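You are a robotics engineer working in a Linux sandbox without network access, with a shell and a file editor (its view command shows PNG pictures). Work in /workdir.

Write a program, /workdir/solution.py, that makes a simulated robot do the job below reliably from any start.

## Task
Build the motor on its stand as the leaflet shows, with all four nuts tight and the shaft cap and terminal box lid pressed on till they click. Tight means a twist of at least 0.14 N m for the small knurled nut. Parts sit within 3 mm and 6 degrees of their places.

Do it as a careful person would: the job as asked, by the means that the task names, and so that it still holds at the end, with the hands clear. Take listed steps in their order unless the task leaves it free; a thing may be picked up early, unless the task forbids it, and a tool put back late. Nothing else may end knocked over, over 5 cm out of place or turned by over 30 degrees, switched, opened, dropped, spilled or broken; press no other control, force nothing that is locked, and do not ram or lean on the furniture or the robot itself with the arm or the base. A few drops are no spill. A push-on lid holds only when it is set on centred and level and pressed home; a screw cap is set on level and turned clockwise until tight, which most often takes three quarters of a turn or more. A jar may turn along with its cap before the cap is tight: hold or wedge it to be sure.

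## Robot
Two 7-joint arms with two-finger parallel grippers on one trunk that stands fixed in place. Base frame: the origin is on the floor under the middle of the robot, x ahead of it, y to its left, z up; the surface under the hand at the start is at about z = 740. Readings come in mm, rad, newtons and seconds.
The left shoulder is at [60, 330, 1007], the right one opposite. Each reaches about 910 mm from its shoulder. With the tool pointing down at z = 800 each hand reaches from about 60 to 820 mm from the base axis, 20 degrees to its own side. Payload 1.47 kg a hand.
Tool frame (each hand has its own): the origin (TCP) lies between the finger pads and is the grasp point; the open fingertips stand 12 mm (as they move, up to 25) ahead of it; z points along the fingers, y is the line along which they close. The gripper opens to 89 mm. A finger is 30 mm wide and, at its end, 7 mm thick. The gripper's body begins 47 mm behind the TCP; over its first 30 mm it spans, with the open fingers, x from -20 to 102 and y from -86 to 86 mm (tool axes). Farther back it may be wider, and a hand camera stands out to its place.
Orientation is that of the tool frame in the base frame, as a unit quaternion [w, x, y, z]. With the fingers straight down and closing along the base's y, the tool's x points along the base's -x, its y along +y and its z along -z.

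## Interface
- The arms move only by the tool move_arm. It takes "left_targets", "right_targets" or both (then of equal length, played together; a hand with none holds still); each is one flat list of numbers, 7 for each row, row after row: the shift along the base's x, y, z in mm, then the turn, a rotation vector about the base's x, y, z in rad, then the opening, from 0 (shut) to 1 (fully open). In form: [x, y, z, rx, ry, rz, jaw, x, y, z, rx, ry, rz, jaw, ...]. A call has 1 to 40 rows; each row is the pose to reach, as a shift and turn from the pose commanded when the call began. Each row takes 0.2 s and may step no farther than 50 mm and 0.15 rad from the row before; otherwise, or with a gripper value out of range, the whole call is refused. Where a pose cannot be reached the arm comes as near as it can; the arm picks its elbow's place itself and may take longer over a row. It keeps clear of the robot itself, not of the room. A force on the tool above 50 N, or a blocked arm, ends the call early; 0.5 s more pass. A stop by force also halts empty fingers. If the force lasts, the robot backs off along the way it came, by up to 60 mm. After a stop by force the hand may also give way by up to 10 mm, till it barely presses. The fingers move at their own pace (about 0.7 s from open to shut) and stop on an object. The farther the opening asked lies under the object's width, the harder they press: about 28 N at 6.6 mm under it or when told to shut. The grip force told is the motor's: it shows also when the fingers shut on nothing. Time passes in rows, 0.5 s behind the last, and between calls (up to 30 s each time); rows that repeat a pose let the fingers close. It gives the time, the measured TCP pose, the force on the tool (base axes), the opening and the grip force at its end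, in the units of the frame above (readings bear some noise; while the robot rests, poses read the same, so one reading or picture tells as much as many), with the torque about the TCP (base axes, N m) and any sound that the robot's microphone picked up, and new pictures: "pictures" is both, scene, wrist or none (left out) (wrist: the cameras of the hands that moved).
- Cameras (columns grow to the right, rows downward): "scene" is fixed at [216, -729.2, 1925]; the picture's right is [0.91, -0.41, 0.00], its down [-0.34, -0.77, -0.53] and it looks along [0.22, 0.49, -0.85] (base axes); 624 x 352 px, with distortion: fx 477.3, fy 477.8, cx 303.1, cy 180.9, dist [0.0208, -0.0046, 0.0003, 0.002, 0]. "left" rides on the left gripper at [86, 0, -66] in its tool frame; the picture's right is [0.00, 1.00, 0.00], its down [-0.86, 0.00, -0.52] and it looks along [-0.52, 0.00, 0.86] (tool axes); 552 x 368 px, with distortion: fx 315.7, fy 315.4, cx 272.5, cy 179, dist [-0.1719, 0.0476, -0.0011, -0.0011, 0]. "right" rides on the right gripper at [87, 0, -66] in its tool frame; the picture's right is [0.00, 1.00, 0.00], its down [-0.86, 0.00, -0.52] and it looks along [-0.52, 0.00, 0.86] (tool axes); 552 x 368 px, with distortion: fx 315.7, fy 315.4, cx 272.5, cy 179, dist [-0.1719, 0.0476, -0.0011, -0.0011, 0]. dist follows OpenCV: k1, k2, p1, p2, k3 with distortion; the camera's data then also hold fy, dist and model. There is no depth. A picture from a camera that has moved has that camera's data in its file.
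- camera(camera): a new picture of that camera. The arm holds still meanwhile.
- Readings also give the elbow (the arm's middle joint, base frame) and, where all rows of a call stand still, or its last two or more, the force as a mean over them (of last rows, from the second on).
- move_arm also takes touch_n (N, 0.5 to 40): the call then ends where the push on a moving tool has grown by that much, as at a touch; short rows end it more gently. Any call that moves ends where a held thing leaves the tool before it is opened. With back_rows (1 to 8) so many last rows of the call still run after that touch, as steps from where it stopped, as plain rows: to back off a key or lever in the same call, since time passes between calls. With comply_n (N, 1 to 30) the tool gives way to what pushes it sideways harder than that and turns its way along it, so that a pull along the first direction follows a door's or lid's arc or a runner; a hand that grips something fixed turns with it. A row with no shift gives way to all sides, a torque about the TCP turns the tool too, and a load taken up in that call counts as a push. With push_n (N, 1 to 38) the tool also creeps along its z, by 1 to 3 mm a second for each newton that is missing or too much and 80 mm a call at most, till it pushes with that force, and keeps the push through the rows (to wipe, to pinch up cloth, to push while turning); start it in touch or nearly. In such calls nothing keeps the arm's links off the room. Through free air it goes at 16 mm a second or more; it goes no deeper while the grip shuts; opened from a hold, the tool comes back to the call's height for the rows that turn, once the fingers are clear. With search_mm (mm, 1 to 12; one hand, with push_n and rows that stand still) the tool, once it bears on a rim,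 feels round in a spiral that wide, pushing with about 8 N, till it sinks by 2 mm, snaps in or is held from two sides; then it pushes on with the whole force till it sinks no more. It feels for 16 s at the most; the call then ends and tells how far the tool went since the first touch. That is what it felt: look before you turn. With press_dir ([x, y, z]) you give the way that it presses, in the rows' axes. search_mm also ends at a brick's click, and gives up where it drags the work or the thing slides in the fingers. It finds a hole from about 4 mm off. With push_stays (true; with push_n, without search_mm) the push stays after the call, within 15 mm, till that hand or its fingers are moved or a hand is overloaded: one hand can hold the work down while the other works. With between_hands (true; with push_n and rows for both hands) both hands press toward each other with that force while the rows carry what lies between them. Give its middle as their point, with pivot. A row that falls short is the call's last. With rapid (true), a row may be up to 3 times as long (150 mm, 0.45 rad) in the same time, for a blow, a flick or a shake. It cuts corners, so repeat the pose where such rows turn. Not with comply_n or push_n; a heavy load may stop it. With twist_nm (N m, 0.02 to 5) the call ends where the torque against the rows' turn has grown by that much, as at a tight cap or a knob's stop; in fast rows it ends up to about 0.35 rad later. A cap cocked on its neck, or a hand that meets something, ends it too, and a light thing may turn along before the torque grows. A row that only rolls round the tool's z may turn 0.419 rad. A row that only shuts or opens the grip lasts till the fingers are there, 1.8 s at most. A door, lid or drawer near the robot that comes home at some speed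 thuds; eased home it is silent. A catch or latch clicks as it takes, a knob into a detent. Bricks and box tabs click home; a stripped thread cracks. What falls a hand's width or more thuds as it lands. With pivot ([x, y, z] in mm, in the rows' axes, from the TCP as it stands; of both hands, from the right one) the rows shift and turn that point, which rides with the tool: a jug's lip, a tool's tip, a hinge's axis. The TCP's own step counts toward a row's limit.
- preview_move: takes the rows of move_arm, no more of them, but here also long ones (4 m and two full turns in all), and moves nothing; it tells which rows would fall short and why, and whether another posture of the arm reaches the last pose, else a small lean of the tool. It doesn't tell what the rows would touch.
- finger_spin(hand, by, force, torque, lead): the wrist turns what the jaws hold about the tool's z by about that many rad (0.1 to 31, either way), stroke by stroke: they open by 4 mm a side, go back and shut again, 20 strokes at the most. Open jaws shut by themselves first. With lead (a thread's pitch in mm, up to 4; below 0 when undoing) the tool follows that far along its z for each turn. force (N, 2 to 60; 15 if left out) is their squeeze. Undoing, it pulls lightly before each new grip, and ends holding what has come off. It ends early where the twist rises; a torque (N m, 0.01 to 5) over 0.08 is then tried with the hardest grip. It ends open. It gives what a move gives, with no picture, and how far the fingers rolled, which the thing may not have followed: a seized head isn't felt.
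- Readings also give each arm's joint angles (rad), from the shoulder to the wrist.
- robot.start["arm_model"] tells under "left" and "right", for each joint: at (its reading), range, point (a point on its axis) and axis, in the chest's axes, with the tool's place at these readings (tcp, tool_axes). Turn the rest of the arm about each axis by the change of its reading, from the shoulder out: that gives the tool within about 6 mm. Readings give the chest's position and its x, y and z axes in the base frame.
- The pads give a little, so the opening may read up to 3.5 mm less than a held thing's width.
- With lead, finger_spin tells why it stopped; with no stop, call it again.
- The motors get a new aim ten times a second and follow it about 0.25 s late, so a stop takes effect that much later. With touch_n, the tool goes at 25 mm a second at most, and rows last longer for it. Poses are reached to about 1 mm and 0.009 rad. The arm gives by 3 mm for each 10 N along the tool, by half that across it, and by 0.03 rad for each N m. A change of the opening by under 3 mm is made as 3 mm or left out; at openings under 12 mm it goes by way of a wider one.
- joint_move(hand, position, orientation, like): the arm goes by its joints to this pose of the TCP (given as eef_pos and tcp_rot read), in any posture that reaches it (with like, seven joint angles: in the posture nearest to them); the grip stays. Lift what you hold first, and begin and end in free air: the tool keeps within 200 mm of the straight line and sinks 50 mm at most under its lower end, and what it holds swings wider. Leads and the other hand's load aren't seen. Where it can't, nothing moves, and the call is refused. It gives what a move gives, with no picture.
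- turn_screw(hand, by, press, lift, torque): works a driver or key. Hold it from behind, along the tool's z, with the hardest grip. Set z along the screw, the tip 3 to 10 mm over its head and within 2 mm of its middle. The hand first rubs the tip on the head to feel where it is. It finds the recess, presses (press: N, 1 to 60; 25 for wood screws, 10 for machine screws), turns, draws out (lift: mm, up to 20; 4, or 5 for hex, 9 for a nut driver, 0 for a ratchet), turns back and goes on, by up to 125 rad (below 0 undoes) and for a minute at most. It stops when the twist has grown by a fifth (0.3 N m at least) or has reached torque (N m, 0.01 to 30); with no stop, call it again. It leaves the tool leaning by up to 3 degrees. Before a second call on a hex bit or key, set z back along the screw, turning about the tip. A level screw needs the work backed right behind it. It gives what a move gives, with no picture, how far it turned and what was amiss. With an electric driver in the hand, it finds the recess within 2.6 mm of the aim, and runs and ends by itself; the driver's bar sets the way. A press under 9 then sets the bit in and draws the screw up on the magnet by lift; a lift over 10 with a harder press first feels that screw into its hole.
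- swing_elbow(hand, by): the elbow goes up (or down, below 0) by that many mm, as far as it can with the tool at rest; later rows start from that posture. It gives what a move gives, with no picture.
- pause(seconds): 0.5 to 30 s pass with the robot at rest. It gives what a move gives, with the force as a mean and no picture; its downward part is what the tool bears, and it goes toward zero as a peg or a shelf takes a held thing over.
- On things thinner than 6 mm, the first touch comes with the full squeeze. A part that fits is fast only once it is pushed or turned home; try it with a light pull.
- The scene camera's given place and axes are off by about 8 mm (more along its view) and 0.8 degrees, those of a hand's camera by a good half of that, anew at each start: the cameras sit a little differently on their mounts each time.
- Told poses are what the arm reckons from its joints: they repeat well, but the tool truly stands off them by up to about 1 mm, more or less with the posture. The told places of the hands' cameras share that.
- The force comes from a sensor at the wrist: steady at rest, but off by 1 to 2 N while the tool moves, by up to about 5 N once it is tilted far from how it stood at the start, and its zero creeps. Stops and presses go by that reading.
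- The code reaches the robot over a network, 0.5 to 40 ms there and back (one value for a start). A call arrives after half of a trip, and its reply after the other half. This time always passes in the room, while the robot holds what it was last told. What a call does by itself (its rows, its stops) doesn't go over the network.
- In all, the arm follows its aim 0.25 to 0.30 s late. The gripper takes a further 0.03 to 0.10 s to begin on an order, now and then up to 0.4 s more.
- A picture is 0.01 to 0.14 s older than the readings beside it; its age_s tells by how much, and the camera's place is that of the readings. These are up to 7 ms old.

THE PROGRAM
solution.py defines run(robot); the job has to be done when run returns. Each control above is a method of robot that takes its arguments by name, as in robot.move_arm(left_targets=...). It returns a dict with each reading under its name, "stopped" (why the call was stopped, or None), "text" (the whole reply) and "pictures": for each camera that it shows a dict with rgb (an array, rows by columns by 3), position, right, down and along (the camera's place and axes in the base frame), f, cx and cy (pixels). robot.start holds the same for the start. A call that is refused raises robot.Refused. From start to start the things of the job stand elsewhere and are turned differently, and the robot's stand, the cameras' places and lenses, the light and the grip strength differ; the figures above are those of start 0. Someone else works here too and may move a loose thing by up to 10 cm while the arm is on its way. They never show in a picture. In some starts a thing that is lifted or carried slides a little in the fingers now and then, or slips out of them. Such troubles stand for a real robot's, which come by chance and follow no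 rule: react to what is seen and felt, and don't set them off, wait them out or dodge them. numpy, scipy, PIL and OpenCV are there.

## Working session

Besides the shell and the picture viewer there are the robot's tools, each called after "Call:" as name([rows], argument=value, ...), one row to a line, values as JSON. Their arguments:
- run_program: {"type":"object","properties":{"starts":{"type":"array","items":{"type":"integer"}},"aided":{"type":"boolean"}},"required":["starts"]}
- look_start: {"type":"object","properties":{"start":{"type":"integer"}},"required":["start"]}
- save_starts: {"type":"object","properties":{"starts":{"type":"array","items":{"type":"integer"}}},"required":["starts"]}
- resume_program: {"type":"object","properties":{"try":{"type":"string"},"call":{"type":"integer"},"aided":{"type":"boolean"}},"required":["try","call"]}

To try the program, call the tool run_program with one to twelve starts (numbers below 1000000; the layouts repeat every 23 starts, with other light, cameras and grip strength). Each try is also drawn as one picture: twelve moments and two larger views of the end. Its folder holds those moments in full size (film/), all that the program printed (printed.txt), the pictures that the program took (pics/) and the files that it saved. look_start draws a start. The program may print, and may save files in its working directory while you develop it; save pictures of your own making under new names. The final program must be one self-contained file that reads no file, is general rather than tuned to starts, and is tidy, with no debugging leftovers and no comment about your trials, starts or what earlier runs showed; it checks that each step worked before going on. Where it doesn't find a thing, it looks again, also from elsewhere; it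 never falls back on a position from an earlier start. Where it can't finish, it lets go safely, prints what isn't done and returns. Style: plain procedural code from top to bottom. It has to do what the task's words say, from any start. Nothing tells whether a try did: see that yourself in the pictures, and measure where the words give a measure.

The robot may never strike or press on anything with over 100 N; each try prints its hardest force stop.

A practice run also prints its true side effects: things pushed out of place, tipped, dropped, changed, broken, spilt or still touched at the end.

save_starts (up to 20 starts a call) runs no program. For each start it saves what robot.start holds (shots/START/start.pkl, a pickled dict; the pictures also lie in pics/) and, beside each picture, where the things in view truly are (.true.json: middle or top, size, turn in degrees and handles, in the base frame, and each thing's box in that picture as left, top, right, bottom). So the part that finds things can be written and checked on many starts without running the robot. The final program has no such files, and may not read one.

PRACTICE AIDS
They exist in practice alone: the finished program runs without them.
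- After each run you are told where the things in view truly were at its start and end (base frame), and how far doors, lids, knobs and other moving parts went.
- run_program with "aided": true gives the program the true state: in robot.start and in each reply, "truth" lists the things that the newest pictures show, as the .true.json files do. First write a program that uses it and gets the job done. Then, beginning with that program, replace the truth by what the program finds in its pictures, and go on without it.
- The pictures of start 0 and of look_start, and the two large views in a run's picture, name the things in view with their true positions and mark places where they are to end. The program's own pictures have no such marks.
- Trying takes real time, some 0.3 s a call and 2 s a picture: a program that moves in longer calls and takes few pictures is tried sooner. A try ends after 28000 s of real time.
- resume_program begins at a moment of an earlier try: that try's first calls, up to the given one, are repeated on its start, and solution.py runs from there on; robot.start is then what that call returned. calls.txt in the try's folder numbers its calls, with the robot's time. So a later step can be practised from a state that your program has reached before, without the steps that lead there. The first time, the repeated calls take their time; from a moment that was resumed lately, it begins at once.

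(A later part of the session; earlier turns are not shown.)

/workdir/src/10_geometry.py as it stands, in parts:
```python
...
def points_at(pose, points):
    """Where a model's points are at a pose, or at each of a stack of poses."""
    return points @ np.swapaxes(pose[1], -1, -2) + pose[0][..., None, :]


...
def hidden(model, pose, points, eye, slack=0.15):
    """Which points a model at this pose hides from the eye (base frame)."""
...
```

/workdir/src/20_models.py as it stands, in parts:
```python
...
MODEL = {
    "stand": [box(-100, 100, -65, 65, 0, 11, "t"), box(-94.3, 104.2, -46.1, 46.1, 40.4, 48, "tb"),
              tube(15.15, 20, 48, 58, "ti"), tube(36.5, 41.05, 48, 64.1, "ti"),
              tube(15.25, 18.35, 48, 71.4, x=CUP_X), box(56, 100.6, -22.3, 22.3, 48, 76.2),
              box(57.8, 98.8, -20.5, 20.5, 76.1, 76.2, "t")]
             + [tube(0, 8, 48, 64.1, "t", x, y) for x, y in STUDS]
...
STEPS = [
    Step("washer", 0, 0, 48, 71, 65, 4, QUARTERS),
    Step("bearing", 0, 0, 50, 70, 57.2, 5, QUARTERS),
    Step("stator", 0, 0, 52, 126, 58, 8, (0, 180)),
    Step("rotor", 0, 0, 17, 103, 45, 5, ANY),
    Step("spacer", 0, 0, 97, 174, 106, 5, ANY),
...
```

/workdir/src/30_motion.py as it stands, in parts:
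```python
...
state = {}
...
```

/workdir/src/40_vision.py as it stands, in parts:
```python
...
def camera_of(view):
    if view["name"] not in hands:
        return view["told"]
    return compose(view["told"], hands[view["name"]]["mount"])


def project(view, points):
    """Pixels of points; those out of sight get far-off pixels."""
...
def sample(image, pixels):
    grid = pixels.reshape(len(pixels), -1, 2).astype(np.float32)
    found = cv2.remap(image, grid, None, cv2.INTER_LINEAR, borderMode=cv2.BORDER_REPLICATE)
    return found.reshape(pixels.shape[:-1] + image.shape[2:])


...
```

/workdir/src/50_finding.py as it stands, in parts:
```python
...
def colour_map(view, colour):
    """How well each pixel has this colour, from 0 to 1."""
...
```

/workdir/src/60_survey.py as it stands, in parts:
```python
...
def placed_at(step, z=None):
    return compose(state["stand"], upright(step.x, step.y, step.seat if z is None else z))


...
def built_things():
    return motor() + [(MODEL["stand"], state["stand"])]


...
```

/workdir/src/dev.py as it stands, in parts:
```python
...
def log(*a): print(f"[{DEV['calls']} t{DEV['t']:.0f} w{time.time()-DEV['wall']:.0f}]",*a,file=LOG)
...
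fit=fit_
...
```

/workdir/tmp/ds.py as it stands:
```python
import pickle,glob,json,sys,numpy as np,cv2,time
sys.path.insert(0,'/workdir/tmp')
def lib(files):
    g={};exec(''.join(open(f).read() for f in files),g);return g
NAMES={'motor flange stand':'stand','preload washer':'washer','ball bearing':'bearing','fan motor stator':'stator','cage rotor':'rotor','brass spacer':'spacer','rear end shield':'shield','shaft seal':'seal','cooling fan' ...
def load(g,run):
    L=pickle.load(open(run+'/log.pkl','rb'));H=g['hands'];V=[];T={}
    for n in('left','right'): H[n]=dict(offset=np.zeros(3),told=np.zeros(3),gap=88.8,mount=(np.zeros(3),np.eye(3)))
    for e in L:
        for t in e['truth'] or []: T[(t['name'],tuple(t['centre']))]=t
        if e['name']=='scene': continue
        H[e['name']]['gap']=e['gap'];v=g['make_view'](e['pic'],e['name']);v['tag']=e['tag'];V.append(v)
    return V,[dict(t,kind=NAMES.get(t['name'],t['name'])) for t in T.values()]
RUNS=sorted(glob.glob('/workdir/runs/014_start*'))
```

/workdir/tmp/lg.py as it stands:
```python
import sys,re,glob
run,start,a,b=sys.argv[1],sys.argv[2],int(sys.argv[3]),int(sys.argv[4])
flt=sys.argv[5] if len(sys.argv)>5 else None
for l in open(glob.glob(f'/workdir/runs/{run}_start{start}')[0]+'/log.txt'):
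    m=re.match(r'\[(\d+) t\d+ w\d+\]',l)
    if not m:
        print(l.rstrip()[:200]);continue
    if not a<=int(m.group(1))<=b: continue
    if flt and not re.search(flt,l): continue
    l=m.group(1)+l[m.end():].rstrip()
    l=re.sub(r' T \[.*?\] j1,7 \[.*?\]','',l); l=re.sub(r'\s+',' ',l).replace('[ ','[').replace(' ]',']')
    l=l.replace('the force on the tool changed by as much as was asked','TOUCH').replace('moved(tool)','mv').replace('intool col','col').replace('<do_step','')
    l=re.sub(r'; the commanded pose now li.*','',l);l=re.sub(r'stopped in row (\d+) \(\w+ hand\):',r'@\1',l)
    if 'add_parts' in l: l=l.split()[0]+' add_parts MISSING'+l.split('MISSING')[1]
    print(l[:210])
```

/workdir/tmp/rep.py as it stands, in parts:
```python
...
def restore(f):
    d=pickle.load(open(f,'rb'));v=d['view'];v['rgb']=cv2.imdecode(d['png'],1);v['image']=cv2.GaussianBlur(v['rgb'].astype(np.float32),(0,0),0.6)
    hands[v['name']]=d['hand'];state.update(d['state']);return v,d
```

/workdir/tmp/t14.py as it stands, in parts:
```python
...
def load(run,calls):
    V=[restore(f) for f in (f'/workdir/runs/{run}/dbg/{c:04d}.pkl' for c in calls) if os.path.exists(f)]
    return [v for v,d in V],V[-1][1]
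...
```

```bash
cd /workdir; for s in 315 317; do grep -A3 "close_on.*gap 2[78]\.[0-9] 1[0-9]N" runs/032_start$s/log.txt | cut -c1-260 | sed 's/T \[[^]]*\] j1,7 \[[^]]*\]//; s/stops so far[^|]*|*//' | head -48; done
```

```text
[180 t556 w1257] L close_on<grasp 5 p [567.7 124.8 766.3] tip 1.5 yaw 288/-8 gap 27.6 18N F [-3.7  3.3 16.9]  
[181 t557 w1259] L rise<grasp 3 p [564.1 125.  781.6] tip 16.7 yaw 288/-8 gap 26.0 0N F [ 0.   0.9 -0.1]   stopped in row 3 (left hand): the held thing left the tool; the commanded pose i
[181 t557 w1259] !! grasp TROUBLE the washer slipped out of the fingers
[182 t559 w1260] L open_fingers<free_hands 2 p [564.  125.  781.7] tip 17.3 yaw 288/-8 gap 34.0 0N F [0.2 0.7 0.1]  
[68 t146 w786] L close_on<grasp 5 p [574.1 197.6 767. ] tip 2.2 yaw 240/8 gap 27.6 15N F [-4.7  2.3 16.2]  
[69 t147 w787] L rise<grasp 3 p [571.3 195.4 782.6] tip 17.8 yaw 240/8 gap 28.4 2N F [-0.3 -0.1 -0.2]  stopped in row 3 (left hand): the held thing left the tool; the commanded pose is now the measured one
[69 t147 w787] !! grasp TROUBLE the washer slipped out of the fingers
[70 t149 w789] L open_fingers<free_hands 2 p [571.6 195.7 782.8] tip 18.5 yaw 240/8 gap 36.0 0N F [0.1 0.1 0.1]  
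--
[135 t306 w978] L close_on<grasp 5 p [574.8 192.9 766.9] tip 2.1 yaw 255/7 gap 27.6 17N F [-2.   2.5 16.6]  
[136 t307 w979] L rise<grasp 3 p [570.5 192.2 782.4] tip 17.5 yaw 255/7 gap 25.6 0N F [ 0.3 -0.1 -0.2]  stopped in row 3 (left hand): the held thing left the tool; the commanded pose is now the measured one
[136 t307 w979] !! grasp TROUBLE the washer slipped out of the fingers
[137 t309 w981] L open_fingers<free_hands 2 p [570.4 192.2 782.5] tip 18.1 yaw 255/7 gap 33.6 0N F [ 0.2  0.2 -0.3]  
--
[160 t363 w1044] L close_on<grasp 5 p [571.2 192.8 766.9] tip 2.1 yaw 225/8 gap 28.0 18N F [-4.5  2.  17.6]  
[161 t365 w1046] L rise<grasp 3 p [568.  192.6 781.3] tip 16.4 yaw 225/8 gap 25.6 0N F [-0.1  0.2 -0.6]  stopped in row 3 (left hand): the held thing left the tool; the commanded pose is now the measured one
[161 t365 w1046] !! grasp TROUBLE the washer slipped out of the fingers
[162 t366 w1047] L open_fingers<free_hands 2 p [567.7 192.7 781.8] tip 17.4 yaw 225/8 gap 33.6 0N F [0.2 0.1 0. ]  
--
[228 t522 w1210] L close_on<grasp 5 p [579.4 185.9 766.5] tip 1.7 yaw 255/7 gap 27.6 18N F [-3.6  2.  16.2]  
[229 t523 w1211] L rise<grasp 3 p [576.3 185.9 782. ] tip 17.1 yaw 255/7 gap 26.0 0N F [-0.1  0.1 -0.5]  stopped in row 3 (left hand): the held thing left the tool; the commanded pose is now the measured one
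[229 t523 w1211] !! grasp TROUBLE the washer slipped out of the fingers
[230 t524 w1213] L open_fingers<free_hands 2 p [576.4 185.6 782.2] tip 17.8 yaw 255/8 gap 34.0 0N F [ 0.2  0.4 -0.4]  
--
[250 t574 w1262] L close_on<grasp 5 p [576.2 185.5 766.8] tip 2.0 yaw 225/8 gap 27.6 17N F [-3.1  1.5 14.8]  
[251 t575 w1263] L rise<grasp 3 p [572.4 185.2 781.4] tip 16.5 yaw 225/8 gap 26.0 0N F [ 0.   0.7 -1. ]  stopped in row 3 (left hand): the held thing left the tool; the commanded pose is now the measured one
[251 t575 w1263] !! grasp TROUBLE the washer slipped out of the fingers
[252 t576 w1264] L open_fingers<free_hands 2 p [571.9 185.5 781.3] tip 16.9 yaw 225/8 gap 34.0 0N F [ 0.2  0.5 -0.3]  
--
[272 t627 w1311] L close_on<grasp 5 p [575.4 185.  766.9] tip 2.1 yaw 240/8 gap 27.6 17N F [-5.3  3.2 16.1]  
[273 t628 w1312] L rise<grasp 3 p [572.3 184.6 782.6] tip 17.7 yaw 240/8 gap 26.0 0N F [ 0.1  0.8 -0.6]  stopped in row 3 (left hand): the held thing left the tool; the commanded pose is now the measured one
[273 t628 w1312] !! grasp TROUBLE the washer slipped out of the fingers
[274 t629 w1313] L open_fingers<free_hands 2 p [572.5 184.7 782.8] tip 18.4 yaw 240/8 gap 34.0 0N F [ 0.4  0.5 -0.2]  
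--
[295 t681 w1362] L close_on<grasp 5 p [576.8 185.1 766.8] tip 2.0 yaw 225/7 gap 27.6 18N F [-1.8  0.9 15.9]  
[296 t682 w1364] L rise<grasp 3 p [571.6 185.8 780.7] tip 15.7 yaw 225/7 gap 21.6 0N F [ 0.6  0.6 -0.4]  stopped in row 3 (left hand): the held thing left the tool; the commanded pose is now the measured one
[296 t682 w1364] !! grasp TROUBLE the washer slipped out of the fingers
[297 t684 w1365] L open_fingers<free_hands 2 p [571.6 185.8 781. ] tip 16.3 yaw 225/7 gap 29.2 0N F [ 0.7  0.5 -0.2]  
--
[317 t734 w1415] L close_on<grasp 5 p [577.5 183.5 767. ] tip 2.2 yaw 240/8 gap 27.6 17N F [-1.   1.7 15.2]  
[318 t735 w1417] L rise<grasp 3 p [573.6 183.8 781.3] tip 16.4 yaw 240/8 gap 25.2 0N F [ 0.5  0.4 -0.2]  stopped in row 3 (left hand): the held thing left the tool; the commanded pose is now the measured one
[318 t735 w1417] !! grasp TROUBLE the washer slipped out of the fingers
[318 t735 w1417] FAILED STEP washer the washer slipped out of the fingers
```

```bash
cd /workdir; python3 tmp/lg.py 032 321 703 750 | cut -c1-190 | grep -v "travel\|look_at" | head -50
```

```text
703 R rise<grasp 3 p [546.7 -227.8 796.2] tip 33.0 yaw -303/0 gap 45.8 28N F [-1.5 0. 0.]
703 ** grasp
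704 INJECT TROUBLE drop lid h90 s78
705 !! set_in TROUBLE the lid slipped out of the fingers
706 R open_fingers<free_hands 2 p [569.5 -146.8 861.5] tip 97.4 yaw -271/0 gap 38.1 0N F [-1.4 -0.3 0.2]
707 R rise<free_hands 5 p [569.5 -146.9 911.6] tip 147.5 yaw -271/0 gap 38.1 0N F [-1.4 0.3 0.3]
707 ** free_hands
709 fit follow_stand<find_in_place stand q 0.93 n 351 mv [-0.8 -0.3 -0.] z -0.0 lean 0.0 yaw -90.9 at [570.1 -68.4] TRUE-est [-1.1 -0.5] z 0 tilt 0 yaw -91.0
709 fit follow_stand<find_in_place stand q 0.93 n 351 mv [0.2 -0.4 0.] z -0.0 lean 0.0 yaw -90.9 at [570.1 -68.4] TRUE-est [-1.1 -0.5] z 0 tilt 0 yaw -91.0
709 fit find_in_place<follow_up lid q 0.17 n 127 mv [0.5 -0.6 0.1] z 69.9 lean 0.0 yaw -90.0 at [569.5 -147.2] TRUE-est [-16.5 -64.8] z 0 tilt 0 yaw -103.0
709 fit find_in_place<follow_up lid q 0.49 n 122 mv [-0. 0.1 -0.2] z 74.3 lean 1.1 yaw -91.1 at [567.3 -151.2] TRUE-est [-14.2 -60.9] z 0 tilt 0 yaw -103.0
709 ** find_in_place lid 74.3 False fast False
709 ** follow_up
709 ** plan_grasp lid [567.3 -151.2 814.3] -> right -271 0 True
711 identify lid q 0.43 col 0.75 mv [-0.4 -4.9 0.] z 74.3 lean 0.0 yaw -91.0 at [572.2 -150.9] TRUE-est [-19.2 -61.1] z 0 tilt 0 yaw -103.0
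711 ** approach
712 R grasp<bring 1 p [566.8 -151.1 882.5] tip 120.7 yaw -271/0 gap 54.9 0N F [-1.2 -0.1 0.2]
713 R settle<grasp 3 p [572.2 -149.9 862.6] tip 100.8 yaw -271/0 gap 54.9 0N F [-1.5 -0.1 0.3]
714 R settle<grasp 2 p [571.8 -150.8 862.7] tip 100.9 yaw -271/0 gap 54.9 0N F [-1.5 0.2 0.2]
715 R grasp<bring 1 p [572.1 -150.6 845.] tip 83.2 yaw -271/0 gap 54.9 0N F [-1.3 -0.2 0.2]
716 R close_on<grasp 2 p [572.1 -150.7 845.] tip 80.3 yaw -271/0 gap 30.1 0N F [-1.5 0. 0.1]
717 R grasp<bring 2 p [572.1 -150.7 845.] tip 83.2 yaw -271/0 gap 54.9 0N F [-1.5 -0.2 -0.1]
718 R rise<grasp 5 p [572. -151. 894.8] tip 133.0 yaw -271/0 gap 54.9 0N F [-1.3 -0.1 0.1]
723 add_parts MISSING []
723 ** stray_spots lid [[np.float64(554.0), np.float64(-211.0), np.float64(740.0)], [np.float64(634.0), np.float64(-145.0), np.float64(740.0)], [np.float64(504.0), np.float64(-141.0), np.flo
723 ** look_near
729 EXAMINE lid spot [572.2 -150.9 814.3] q 0.60 8s top 74 mid [569.2 -150.5 798.5] mv [0.7 -4.3 23.] z 51.4 lean 27.0 yaw -1.9 at [568.2 -154.] TRUE-est [-16.2 -61.5] z 0 tilt 0 yaw -103.0
729 !! grasp TROUBLE the fingers didn't get hold of the lid
729 ** free_hands
729 ** plan_grasp lid [568.2 -154. 791.4] -> right -96 -30.0 False
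730 ** approach
731 R grasp<bring 1 p [566.6 -161.1 874.6] tip 112.8 yaw -96/-30 gap 54.9 0N F [-1.4 0.2 -0.2]
732 R settle<grasp 3 p [567.8 -162. 854.6] tip 92.8 yaw -96/-30 gap 54.9 0N F [-1.4 0. 0.1]
733 R grasp<bring 1 p [568. -161.6 818.4] tip 56.7 yaw -96/-30 gap 55.3 1N F [-1.6 0.8 1.5]
734 R close_on<grasp 2 p [567.5 -162. 819.6] tip 56.7 yaw -95/-30 gap 48.3 28N F [-4.5 -1.4 5.5]
735 R grasp<bring 2 p [567.6 -162.4 819.3] tip 57.6 yaw -95/-30 gap 55.6 0N F [-1.5 -0.3 -0.3]
736 R rise<grasp 5 p [568.2 -161.8 867.3] tip 105.6 yaw -95/-30 gap 55.6 0N F [-1.5 0.1 0.]
740 add_parts MISSING []
740 ** stray_spots lid [[np.float64(553.0), np.float64(-210.0), np.float64(740.0)], [np.float64(505.0), np.float64(-140.0), np.float64(740.0)], [np.float64(505.0), np.float64(-30.0), np.floa
740 ** look_near
746 EXAMINE lid spot [569.2 -150.5 780.4] q 0.65 9s top -20 mid [567.9 -146.5 790.6] mv [4.5 3.3 -1.6] z 42.8 lean 11.4 yaw 0.5 at [566.4 -145.9] TRUE-est [-14.9 -65.5] z 0 tilt 0 yaw -103.0
746 !! grasp TROUBLE the fingers didn't get hold of the lid
746 ** free_hands
746 ** plan_grasp lid [566.4 -145.9 782.8] -> right -270 20.0 False
747 ** approach
748 R grasp<bring 1 p [567.9 -152.8 859.8] tip 98.1 yaw -270/20 gap 55.6 0N F [-1.4 -0.1 0.3]
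749 R settle<grasp 3 p [567. -154.3 838.2] tip 76.5 yaw -270/20 gap 55.6 0N F [-1.3 0. -0.1]
750 R grasp<bring 1 p [568.2 -154.2 817.9] tip 56.2 yaw -270/20 gap 55.6 0N F [-1.1 0. 0.7] @1 TOUCH
```

```bash
cd /workdir; cat tmp/rep.py tmp/mon.py; ls runs/032_start313/dbg | sed -n 1,400p | tr '\n' ' ' | grep -o "02[34][0-9][^ ]*" | tr '\n' ' '
```

```text
from ds import *
np.set_printoptions(suppress=True,precision=2,linewidth=200)
g=lib(sorted(glob.glob('/workdir/src/[0-9]*.py')));globals().update({k:v for k,v in g.items() if not k.startswith('__')})
def restore(f):
    d=pickle.load(open(f,'rb'));v=d['view'];v['rgb']=cv2.imdecode(d['png'],1);v['image']=cv2.GaussianBlur(v['rgb'].astype(np.float32),(0,0),0.6)
    hands[v['name']]=d['hand'];state.update(d['state']);return v,d
import sys,glob,cv2,numpy as np
# mon.py RUN_start:call ...  -> montage of examine overlays
ims=[]
for a in sys.argv[1:]:
    r,c=a.split(':');run,st=r.split('_')
    f=sorted(glob.glob(f'/workdir/runs/{run}_start{st}/dbg/{int(c):04d}_*.jpg'))[-1]
    im=cv2.imread(f)
    if im.shape[0]!=300: im=cv2.resize(im,(450,300));im=np.hstack([im,0*im])
    cv2.putText(im,a,(5,18),0,.55,(255,255,255),1);ims.append(cv2.resize(im,(720,240)))
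if len(ims)%2: ims.append(0*ims[0])
cv2.imwrite('/workdir/tmp/o.jpg',np.vstack([np.hstack(ims[i:i+2]) for i in range(0,len(ims),2)]))
0234.pkl 0236.pkl 0238.pkl 0238_identify_shield_39.jpg 0240.pkl 0242.pkl 0244.pkl 0244_identify_shield_40.jpg 0246.pkl 0246_identify_shield_41.jpg 
```

```bash
cd /workdir; grep -h "fit find_in_place" runs/0[12][0-9]_start*/log.txt runs/03*_start*/log.txt | awk '{k=$6; q=$8; n[k]++} END{for(k in n) print k,n[k]}'; grep -h -B2 "\*\* find_in_place .* [0-9.]* False" runs/0[123][0-9]_start*/log.txt | grep -v "^--" | sed 's/^\[[^]]*\]//; s/fit find_in_place<follow_up//; s/mv \[[^]]*\]//; s/yaw [-0-9.]* at \[[^]]*\]//' | cut -c1-110 | paste - - - | sed 's/  */ /g' | cut -c1-250
```

```text
rotor 84
spacer 84
cap 68
fan 72
capacitor 78
nut 316
washer 102
lid 70
shield 82
stator 98
bearing 194
seal 74
 lid q 0.17 n 127 z 69.9 lean 0.0 TRUE-est [-16.5 -64.8] z 0 tilt 0 yaw -103.0	 lid q 0.49 n 122 z 74.3 lean 1.1 TRUE-est [-14.2 -60.9] z 0 tilt 0 yaw -103.0	 ** find_in_place lid 74.3 False fast False
 capacitor q 0.44 n 178 z 48.0 lean 0.0 TRUE-est [-0.2 0.7] z 48 tilt 180 yaw 59.0	 capacitor q 0.76 n 186 z 54.8 lean 0.4 TRUE-est [-0.3 0.9] z 48 tilt 180 yaw 59.0	 ** find_in_place capacitor 54.8 False fast False
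 capacitor q 0.46 n 178 z 48.0 lean 0.0 TRUE-est [-0.5 -0.2] z 48 tilt 180 yaw 59.0	 capacitor q 0.74 n 184 z 55.9 lean 1.0 TRUE-est [-0.5 -0.9] z 48 tilt 180 yaw 59.0	 ** find_in_place capacitor 55.9 False fast False
 capacitor q 0.44 n 178 z 48.0 lean 0.0 TRUE-est [-0.5 -0.2] z 48 tilt 178 yaw 59.0	 capacitor q 0.76 n 183 z 56.0 lean 0.4 TRUE-est [-0.5 -1.3] z 48 tilt 178 yaw 59.0	 ** find_in_place capacitor 56.0 False fast False
 capacitor q 0.47 n 179 z 48.0 lean 0.0 TRUE-est [-0.6 -0.2] z 48 tilt 179 yaw 59.0	 capacitor q 0.75 n 184 z 56.0 lean 0.7 TRUE-est [-0.6 -1.1] z 48 tilt 179 yaw 59.0	 ** find_in_place capacitor 56.0 False fast False
```

```bash
cd /workdir; grep -n "STEP 15" runs/032_start321/log.txt; awk '/STEP 15/{f=1} f' runs/032_start321/log.txt | grep -v "travel\|look_at\|follow_stand\|settle\|rise<\|open_fingers" | sed 's/T \[[^]]*\] j1,7 \[[^]]*\]//; s/stops so far[^|]*|*//; s/  */ /g' | cut -c1-200 | head -40
```

```text
1194:[851 t2176 w3757] === STEP 15 capacitor
[851 t2176 w3757] === STEP 15 capacitor
[851 t2176 w3758] ** plan_grasp capacitor [695.9 -23. 740. ] -> right -180 -5 True
[853 t2189 w3772] identify capacitor q 0.93 col 0.97 mv [-0.9 -0.9 -0.1] z 0.0 lean 0.0 yaw 0.0 at [695. -22.1] TRUE-est [-0. 0.1] z 0 tilt 0 yaw 144.0
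[853 t2189 w3772] ** approach 
[854 t2192 w3774] R grasp<bring 1 p [694.1 -22.3 857.1] tip 93.2 yaw -180/-5 gap 39.9 0N F [-1.5 0.6 0. ] 
[858 t2198 w3780] R grasp<bring 1 p [692.1 -21.4 805.9] tip 42.0 yaw -180/-5 gap 39.9 0N F [-1.7 0.3 0.2] 
[859 t2199 w3781] R close_on<grasp 2 p [692.4 -21.7 806.3] tip 41.6 yaw -180/-5 gap 29.7 28N F [-1.8 0.4 0.7] 
[860 t2200 w3784] ** grasp 
[862 t2206 w3792] INJECT TROUBLE drop capacitor h143 s69
[863 t2208 w3794] !! set_in TROUBLE the capacitor slipped out of the fingers
[863 t2208 w3794] ** free_hands 
[865 t2209 w3797] fit find_in_place<follow_up capacitor q 0.22 n 164 mv [0.1 0.1 0. ] z 48.0 lean 0.0 yaw -91.0 at [570.5 1.6] TRUE-est [107.5 -16.6] z -6 tilt 90 yaw -97.0
[865 t2209 w3797] fit find_in_place<follow_up capacitor q 0.43 n 210 mv [ 0. 0. -0.3] z 50.3 lean 2.2 yaw -91.0 at [573.4 7.5] TRUE-est [104.6 -23.7] z -6 tilt 90 yaw -97.0
[865 t2209 w3797] ** find_in_place capacitor None False fast False
[870 t2227 w3814] ** add_parts lid[ 570. -148.] MISSING ['lid', 'capacitor']
[870 t2227 w3814] ** stray_spots capacitor [[np.float64(666.0), np.float64(-14.0), np.float64(740.0)], [np.float64(580.0), np.float64(-46.0), np.float64(873.0)], [np.float64(586.0), np.float64(-92.0),
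[874 t2244 w3834] L unwind<make_room joint_move p [ 400.4 420.3 1060. ] tip 307.9 yaw 50/0 gap 88.9 0N F [ 0.7 0.7 -0.3] 
[878 t2254 w3854] EXAMINE capacitor spot [665.6 -14. 740. ] q 0.63 9s top -7 mid [678.4 -15. 755.1] mv [ 19.9 -1.4 -13.4] z 15.1 lean 90.0 yaw -6.9 at [647.1 -11.2] TRUE-est [-0.4 0. ] z -6 tilt 90 ya
[878 t2254 w3854] ** look_near 
[878 t2254 w3854] ** follow_up 
[878 t2254 w3855] ** plan_grasp capacitor [647.1 -11.2 755.1] -> right -187 0 False
[880 t2266 w3867] identify capacitor q 0.64 col 0.99 mv [55.2 -0. 0.1] z 15.1 lean 90.0 yaw 173.1 at [702. -17.8] TRUE-est [ 7.3 -1. ] z -6 tilt 90 yaw -97.0
[880 t2266 w3868] ** plan_grasp capacitor [702. -17.8 755.1] -> right -187 0 False
[882 t2269 w3872] identify capacitor q 0.64 col 0.95 mv [-0.2 -0.1 -0. ] z 15.1 lean 90.0 yaw 173.2 at [701.8 -17.7] TRUE-est [ 7.5 -1. ] z -6 tilt 90 yaw -97.0
[882 t2269 w3873] ** approach 
[883 t2272 w3875] R grasp<bring 1 p [669.9 -13.9 821.8] tip 57.9 yaw -187/0 gap 40.2 0N F [-1.7 0.3 0.1] 
[885 t2275 w3878] R grasp<bring 1 p [670. -13.7 774.2] tip 10.3 yaw -187/0 gap 40.2 0N F [-1.4 0.4 0.3] 
[886 t2277 w3880] R close_on<grasp 2 p [670. -13.6 774.2] tip 9.5 yaw -187/0 gap 29.7 27N F [-1.5 0.5 0. ] 
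[887 t2278 w3882] ** grasp 
[887 t2278 w3882] ** plan_set_down [ 716.2 -189.6 755.1] tilt 90 yaw -105
[891 t2288 w3897] R lower<set_down 10 p [ 707.9 -219. 774.2] tip 9.5 yaw -105/-0 gap 29.7 28N F [-0.9 0.3 0.1] stopped in row 9 (right hand): the force on the tool changed by as much as was asked; the
[891 t2288 w3897] ** lower capacitor foot 15.1
[893 t2291 w3901] ** set_down 
[893 t2291 w3901] ** plan_grasp capacitor [ 716.2 -189.6 755.1] -> right -105 -60 False
[895 t2296 w3909] identify capacitor q 0.57 col 1.00 mv [ 0.6 -3.1 1. ] z 15.1 lean 90.0 yaw -105.1 at [ 713.5 -187.7] TRUE-est [1.8 7.1] z -5 tilt 90 yaw -15.0
[895 t2296 w3909] ** approach 
[896 t2298 w3912] R grasp<bring 1 p [ 704.5 -233. 827.4] tip 63.5 yaw -105/-60 gap 40.2 0N F [-1.5 0.2 -0.6] 
[898 t2302 w3917] R grasp<bring 1 p [ 700.7 -234.3 765.7] tip 1.8 yaw -105/-60 gap 40.2 0N F [-1.6 0. -0.2] 
[899 t2303 w3919] R close_on<grasp 2 p [ 700.4 -234.1 765.8] tip 1.1 yaw -105/-60 gap 29.7 28N F [-2. 0.4 -0.1] 
[900 t2305 w3921] ** grasp 
```

```bash
cd /workdir; python3 - <<'E'
import pickle,cv2,numpy as np
ims=[]
for c in (240,242):
    d=pickle.load(open(f'runs/032_start313/dbg/{c:04d}.pkl','rb'));ims.append(cv2.imdecode(d['png'],1)[::-1,::-1,::-1])
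cv2.imwrite('tmp/o.jpg',np.hstack(ims))
E
grep -n "STEP 3" runs/032_start315/log.txt; awk '/STEP 3/{f=1} f' runs/032_start315/log.txt | grep  "TROUBLE\|lower\|plan_\|identify\|EXAM\|measure_hold" | sed 's/T \[[^]]*\] j1,7 \[[^]]*\]//; s/stops so far[^|]*|*//; s/  */ /g' | cut -c1-200 | head -40
```

```text
432:[359 t1018 w1739] === STEP 3 rotor
[359 t1018 w1740] ** plan_grasp rotor [788.2 322.4 749. ] -> left 210 -10 True
[361 t1023 w1746] identify rotor q 0.55 col 0.93 mv [-1.2 -0.8 -0.2] z 9.0 lean 0.0 yaw 0.0 at [786.8 322.5] TRUE-est [-0.8 -0.5] z 9 tilt 0 yaw -73.0
[368 t1038 w1764] INJECT TROUBLE drop rotor h91 s93
[369 t1039 w1766] !! set_in TROUBLE the rotor slipped out of the fingers
[380 t1072 w1818] EXAMINE rotor spot [523. 106.1 740. ] q 0.31 10s top -125 mid [514.5 88.9 760.3] mv [-38.8 32.8 -27.6] z 20.3 lean 90.0 yaw -125.3 at [556.7 148.5] TRUE-est [-0.5 1.1] z -1 tilt 90 y
[387 t1104 w1860] EXAMINE rotor spot [603. 92.1 788. ] q 0.24 10s top -161 mid [659.5 73.7 830.9] mv [-99. -31.2 -6.6] z 37.2 lean 42.7 yaw -106.9 at [706.4 89.6] TRUE-est [-145.5 16.3] z -1 tilt 90 y
[393 t1130 w1893] EXAMINE rotor spot [695. 16.1 740. ] q 0.21 10s top 19 mid [631. 65.3 760.3] mv [ -6.9 135.1 -22.1] z 20.3 lean 90.0 yaw 18.7 at [561.9 41.9] TRUE-est [-117. 24.7] z -1 tilt 90 yaw -
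[400 t1159 w1932] EXAMINE rotor spot [609. -11.9 751. ] q 0.19 10s top -61 mid [607.8 -7.5 838. ] mv [ 56.3 58.6 -56.6] z 76.6 lean 72.9 yaw -36.5 at [574.1 53.6] TRUE-est [-93.8 97.5] z -1 tilt 90 ya
[439 t1266 w2051] EXAMINE rotor spot [524. 106. 740.] q 0.32 10s top -126 mid [515.8 88.3 760.3] mv [-39.1 32.3 -27.5] z 20.3 lean 90.0 yaw -125.5 at [558.3 147.7] TRUE-est [-1.8 1.7] z -1 tilt 90 yaw
[446 t1294 w2079] EXAMINE rotor spot [804. -72. 740.] q 0.35 9s top -92 mid [842.6 -87.8 760.3] mv [ 70.9 -18. 4.2] z 20.3 lean 90.0 yaw -92.0 at [845.2 -14.9] TRUE-est [-328.6 177.8] z -1 tilt 90 yaw
[452 t1315 w2105] EXAMINE rotor spot [ 804. -150. 740.] q 0.32 10s top 0 mid [ 832.2 -123.4 813. ] mv [35.8 7. 13.1] z 0.0 lean 0.0 yaw 0.0 at [ 832.2 -123.4] TRUE-est [-318.2 213.4] z -1 tilt 90 yaw 
[459 t1341 w2133] EXAMINE rotor spot [804. 54. 740.] q 0.32 8s top -62 mid [832.8 57.7 802.6] mv [ 0.1 -30.3 6.8] z -6.3 lean 19.1 yaw -50.9 at [821.6 78.8] TRUE-est [-318.8 32.3] z -1 tilt 90 yaw -35
[459 t1341 w2134] ** plan_grasp rotor [845.2 -14.9 760.3] -> right -92 -60 True
[463 t1364 w2150] identify rotor q 0.31 col 0.81 mv [ -66.8 42.5 -115.3] z 20.3 lean 90.0 yaw 112.2 at [ 882.8 -149.6] TRUE-est [-341.2 172. ] z -1 tilt 90 yaw -35.0
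[463 t1364 w2150] ** plan_grasp rotor [ 882.8 -149.6 760.3] -> left 112 -60 True
[467 t1379 w2163] identify rotor q 0.22 col 0.94 mv [-4.3 1.4 -7.6] z 20.3 lean 90.0 yaw 98.6 at [ 878.3 -142. ] TRUE-est [-353.3 159.8] z -1 tilt 90 yaw -35.0
[467 t1379 w2164] ** plan_grasp rotor [ 878.3 -142. 760.3] -> left 99 -60 True
[471 t1396 w2180] identify rotor q 0.18 col 0.74 mv [-0.7 12.3 -1.2] z 20.3 lean 90.0 yaw 97.9 at [ 865.9 -142.5] TRUE-est [-341.9 160.2] z -1 tilt 90 yaw -35.0
[483 t1427 w2224] EXAMINE rotor spot [1057.3 -235.8 740. ] q 0.19 10s top -75 mid [ 997.4 -297.1 849.4] mv [ 33.3 -49.9 -61.9] z 42.0 lean 22.6 yaw 1.2 at [ 990.2 -270.1] TRUE-est [-483.4 387.1] z -1 
[491 t1469 w2269] EXAMINE rotor spot [ 997.3 -259.8 740. ] q 0.22 8s top 70 mid [ 971.5 -308.2 854.3] mv [ -8.1 -89.9 -52.3] z 51.0 lean 29.9 yaw 77.4 at [ 959.1 -342.4] TRUE-est [-457.5 398.2] z -1 t
[498 t1492 w2301] EXAMINE rotor spot [ 855.3 -175.8 740. ] q 0.36 10s top 1 mid [ 866.6 -138.1 760.3] mv [-12. -68.3 -27.7] z 20.3 lean 90.0 yaw 0.7 at [ 793.7 -138.9] TRUE-est [-352.6 228.1] z -1 til
[505 t1520 w2336] EXAMINE rotor spot [721.3 90.2 740. ] q 0.20 10s top -64 mid [674.6 81.8 807.6] mv [-8.1 62.2 -2.7] z 1.1 lean 24.4 yaw -39.2 at [661.4 109. ] TRUE-est [-160.6 8.2] z -1 tilt 90 yaw 
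[545 t1632 w2453] EXAMINE rotor spot [524. 106. 740.] q 0.32 9s top -126 mid [515.8 88.2 760.3] mv [-39.4 31.9 -27.3] z 20.3 lean 90.0 yaw -125.5 at [558.2 147.6] TRUE-est [-1.8 1.8] z -1 tilt 90 yaw 
[553 t1662 w2492] EXAMINE rotor spot [ 342. -386. 740.] q 0.13 9s top 26 mid [ 332. -388.9 760.3] mv [ 23.5 -80.7 -16.5] z 20.3 lean 90.0 yaw 25.6 at [ 266.2 -420.4] TRUE-est [182. 478.9] z -1 tilt 90
[560 t1685 w2522] EXAMINE rotor spot [804. 232. 740.] q 0.30 9s top 94 mid [838. 180.7 792.4] mv [88.9 58. 23.5] z 0.1 lean 44.2 yaw 129.0 at [841.4 129.9] TRUE-est [-324. -90.7] z -1 tilt 90 yaw -35.
[568 t1721 w2555] EXAMINE rotor spot [606. -10. 788.] q 0.29 9s top -61 mid [618.8 -5.9 832.9] mv [ 36.7 60.6 -19.2] z 73.3 lean 74.5 yaw -71.8 at [584.2 55.4] TRUE-est [-104.8 95.9] z -1 tilt 90 yaw 
[568 t1721 w2556] ** plan_grasp rotor [558.2 147.6 760.3] -> left 234 -60 True
[571 t1739 w2568] identify rotor q 0.39 col 0.91 mv [-0.3 -2. -0.6] z 20.3 lean 90.0 yaw -125.2 at [556.2 148.3] TRUE-est [-0.1 1.3] z -1 tilt 90 yaw -35.0
[591 t1790 w2624] EXAMINE rotor spot [514.1 88.7 740. ] q 0.33 9s top -125 mid [514.5 88.9 760.3] mv [-49.8 49.5 -29.6] z 20.3 lean 90.0 yaw -125.3 at [556.6 148.5] TRUE-est [-0.5 1.1] z -1 tilt 90 ya
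[591 t1790 w2624] !! grasp TROUBLE the fingers didn't get hold of the rotor
[593 t1803 w2632] ** plan_grasp rotor [556.6 148.5 760.3] -> left 55 30 True
[596 t1810 w2639] identify rotor q 0.51 col 0.94 mv [-2.4 1. 1.4] z 20.3 lean 90.0 yaw -125.3 at [557.4 151.3] TRUE-est [-1.3 -1.7] z -1 tilt 90 yaw -35.0
[621 t1876 w2709] EXAMINE rotor spot [515.3 91.7 740. ] q 0.29 9s top -127 mid [500.4 99.6 760.3] mv [-38.3 58.3 -27.6] z 20.3 lean 90.0 yaw -127.1 at [544.3 157.9] TRUE-est [-0.4 -0.6] z -9 tilt 90 y
[621 t1876 w2709] !! grasp TROUBLE the fingers didn't get hold of the rotor
[623 t1890 w2717] ** plan_grasp rotor [544.3 157.9 760.3] -> left 233 -60 True
[625 t1894 w2723] identify rotor q 0.36 col 0.82 mv [-0.3 -0.6 -0.6] z 20.3 lean 90.0 yaw -126.1 at [543.5 157.7] TRUE-est [-0.4 0.3] z -9 tilt 90 yaw -36.0
[633 t1912 w2740] fit measure_hold<line_up rotor q 0.17 n 284 mv [0. 0.3 0. ] z 105.9 lean 0.2 yaw -120.4 at [606.5 40.5] TRUE-est [-4.4 -6.3] z 100 tilt 11 yaw -75.0
[633 t1912 w2740] fit measure_hold<line_up rotor q 0.51 n 293 mv [0.1 0.2 0.1] z 106.3 lean 11.8 yaw -120.4 at [594. 19.4] TRUE-est [0.5 1.6] z 100 tilt 11 yaw -75.0
[633 t1912 w2740] ** measure_hold held [ 38.7 0.2 137.6] level 17.9
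[635 t1914 w2744] fit measure_hold<line_up rotor q 0.44 n 293 mv [ 0.1 -0. 0. ] z 106.6 lean 0.1 yaw -120.3 at [607.3 41.8] TRUE-est [-0.2 1.4] z 106 tilt 2 yaw -76.0
```

View /workdir/tmp/o.jpg

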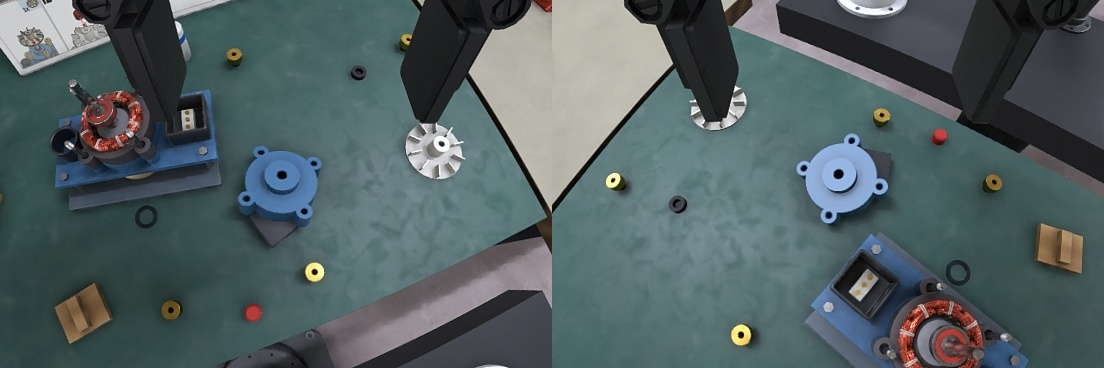

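```bash
cd /workdir; python3 - <<'E'
import sys;sys.path.insert(0,'tmp')
import os;os.chdir('tmp')
from rep import *
import re
ims=[];rows=[]
for lg in sorted(glob.glob('/workdir/runs/0[23]*_start*/log.txt')):
    for l in open(lg):
        m=re.match(r'\[(\d+) .*\*\* find_in_place washer',l)
        if m:
            f=os.path.dirname(lg)+f'/dbg/{int(m.group(1)):04d}.pkl'
            if not os.path.exists(f): continue
            v,d=restore(f)
            t=[t for t in d['truth'] if t['name']=='preload washer']
            goal=placed_at(STEPS[0])
            u=project(v,goal[0][None])[0].astype(int)
            a=np.linspace(0,2*np.pi,48);ring=np.c_[np.cos(a),np.sin(a),0*a]*12+(0,0,2);P=points_at(goal,ring)
            vis=~hidden(MODEL['stand'],state['stand'],P,camera_of(v)[0])
            ring2=np.c_[np.cos(a),np.sin(a),0*a]*6;P2=points_at(goal,ring2);vis2=~hidden(MODEL['stand'],state['stand'],P2,camera_of(v)[0])
            c=sample(v['image'],project(v,P[vis])).mean(0);c2=sample(v['image'],project(v,P2[vis2])).mean(0)
            b=sample(colour_map(v,'blue'),project(v,P[vis])).mean()
            sh=fit([v],MODEL['washer'],goal,(.5,.5,.3,0,0,0),built_things())[1]
            print(lg.split('/')[3],m.group(1),t and t[0]['foot_top_z'],c.round(),c2.round(),'blue %.2f share %.2f'%(b,sh))
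            ims.append(cv2.resize(v['rgb'][max(u[1]-50,0):u[1]+50,u[0]-50:u[0]+50,::-1],(130,130))[::-1,::-1])
while len(ims)%10: ims.append(0*ims[0])
cv2.imwrite('/workdir/tmp/o.jpg',np.vstack([np.hstack(ims[i:i+10]) for i in range(0,len(ims),10)]))
E
python3 - <<'E'
import cv2,glob,numpy as np
a=cv2.imread(glob.glob('/workdir/runs/032_start321/dbg/0878_examine*')[0]);b=cv2.imread(glob.glob('/workdir/runs/032_start321/dbg/0880_ident*')[0])
cv2.imwrite('/workdir/tmp/o2.jpg',np.hstack([a,cv2.resize(b,(450,300))]))
E
```

```text
020_start51 52 [788.0, 790.0] [13. 16. 22.] [32. 37. 43.] blue 0.66 share 0.47
021_start55 53 [788.0, 790.0] [13. 17. 24.] [19. 21. 25.] blue 0.78 share 0.42
021_start56 50 [788.0, 790.0] [20. 25. 32.] [28. 32. 37.] blue 0.63 share 0.20
021_start57 55 [788.0, 790.0] [12. 17. 24.] [31. 36. 45.] blue 0.82 share 0.56
021_start59 75 [788.0, 790.0] [14. 18. 24.] [19. 22. 25.] blue 0.58 share 0.33
021_start60 50 [788.0, 790.0] [19. 23. 31.] [21. 22. 24.] blue 0.67 share 0.59
021_start61 52 [788.0, 790.0] [14. 21. 31.] [22. 28. 37.] blue 0.85 share 0.37
021_start63 54 [788.0, 790.0] [15. 17. 21.] [20. 19. 19.] blue 0.48 share 0.64
021_start64 51 [788.0, 790.0] [11. 14. 19.] [19. 21. 24.] blue 0.56 share 0.30
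021_start72 91 [788.0, 790.0] [ 8. 11. 15.] [20. 23. 26.] blue 0.48 share 0.28
021_start77 52 [788.0, 790.0] [ 8. 12. 18.] [24. 29. 36.] blue 0.67 share 0.40
021_start85 50 [788.0, 790.0] [10. 15. 24.] [14. 18. 23.] blue 0.72 share 0.59
022_start104 61 [788.0, 790.0] [ 8. 13. 23.] [25. 32. 45.] blue 0.83 share 0.52
022_start200 50 [788.0, 790.0] [11. 16. 25.] [18. 21. 29.] blue 0.87 share 0.26
022_start201 146 [788.0, 790.0] [12. 16. 21.] [21. 24. 27.] blue 0.60 share 0.47
022_start202 51 [788.0, 790.0] [14. 19. 26.] [22. 26. 30.] blue 0.64 share 0.52
022_start203 52 [788.0, 790.0] [10. 15. 22.] [16. 19. 22.] blue 0.78 share 0.24
022_start205 51 [788.0, 790.0] [15. 20. 29.] [24. 27. 33.] blue 0.67 share 0.34
022_start59 53 [788.0, 790.0] [14. 19. 25.] [21. 24. 27.] blue 0.73 share 0.30
022_start72 81 [788.0, 790.0] [14. 20. 28.] [21. 23. 26.] blue 0.83 share 0.37
022_start81 62 [788.0, 790.0] [ 8. 11. 16.] [22. 25. 30.] blue 0.60 share 0.49
022_start85 50 [788.0, 790.0] [10. 16. 26.] [14. 18. 24.] blue 0.81 share 0.50
022_start95 86 [788.0, 790.0] [14. 19. 27.] [19. 21. 25.] blue 0.84 share 0.51
027_start110 54 [788.0, 790.0] [11. 15. 22.] [21. 23. 28.] blue 0.53 share 0.12
027_start111 52 [788.0, 790.0] [13. 16. 21.] [23. 24. 26.] blue 0.69 share 0.18
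027_start112 53 [788.0, 790.0] [11. 16. 23.] [17. 21. 27.] blue 0.86 share 0.72
027_start113 52 [788.0, 790.0] [21. 24. 29.] [33. 33. 34.] blue 0.47 share 0.26
027_start114 53 [788.0, 790.0] [17. 21. 30.] [22. 24. 28.] blue 0.70 share 0.38
027_start115 53 [788.0, 790.0] [12. 17. 25.] [16. 18. 22.] blue 0.76 share 0.55
027_start116 50 [788.0, 790.0] [18. 22. 28.] [20. 21. 24.] blue 0.67 share 0.41
027_start117 55 [788.0, 790.0] [18. 23. 29.] [29. 30. 32.] blue 0.54 share 0.38
027_start211 191 [788.0, 790.0] [ 7. 11. 17.] [19. 22. 27.] blue 0.65 share 0.39
027_start212 54 [788.0, 790.0] [16. 21. 27.] [27. 31. 37.] blue 0.69 share 0.55
027_start213 51 [788.0, 790.0] [19. 24. 35.] [25. 27. 33.] blue 0.78 share 0.70
027_start214 50 [788.0, 790.0] [13. 15. 22.] [16. 16. 19.] blue 0.68 share 0.47
029_start1005 51 [788.0, 790.0] [11. 16. 20.] [15. 18. 21.] blue 0.77 share 0.51
029_start1006 54 [788.0, 790.0] [15. 21. 29.] [22. 26. 31.] blue 0.73 share 0.35
031_start301 49 [788.0, 790.0] [18. 25. 36.] [21. 25. 32.] blue 0.79 share 0.27
031_start302 299 [788.0, 790.0] [ 9. 12. 16.] [16. 18. 21.] blue 0.45 share 0.24
032_start311 63 [788.0, 790.0] [ 6.  9. 14.] [23. 27. 32.] blue 0.74 share 0.39
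032_start312 183 [788.0, 790.0] [14. 19. 25.] [22. 24. 27.] blue 0.78 share 0.60
032_start313 49 [740.0, 755.0] [24. 34. 48.] [27. 31. 39.] blue 0.96 share 0.04
032_start314 194 [788.0, 790.0] [57. 64. 82.] [28. 32. 39.] blue 0.24 share 0.78
032_start318 70 [788.0, 790.0] [ 9. 13. 19.] [13. 16. 20.] blue 0.21 share 0.32
032_start321 279 [788.0, 790.0] [49. 57. 69.] [26. 30. 35.] blue 0.26 share 0.77
```

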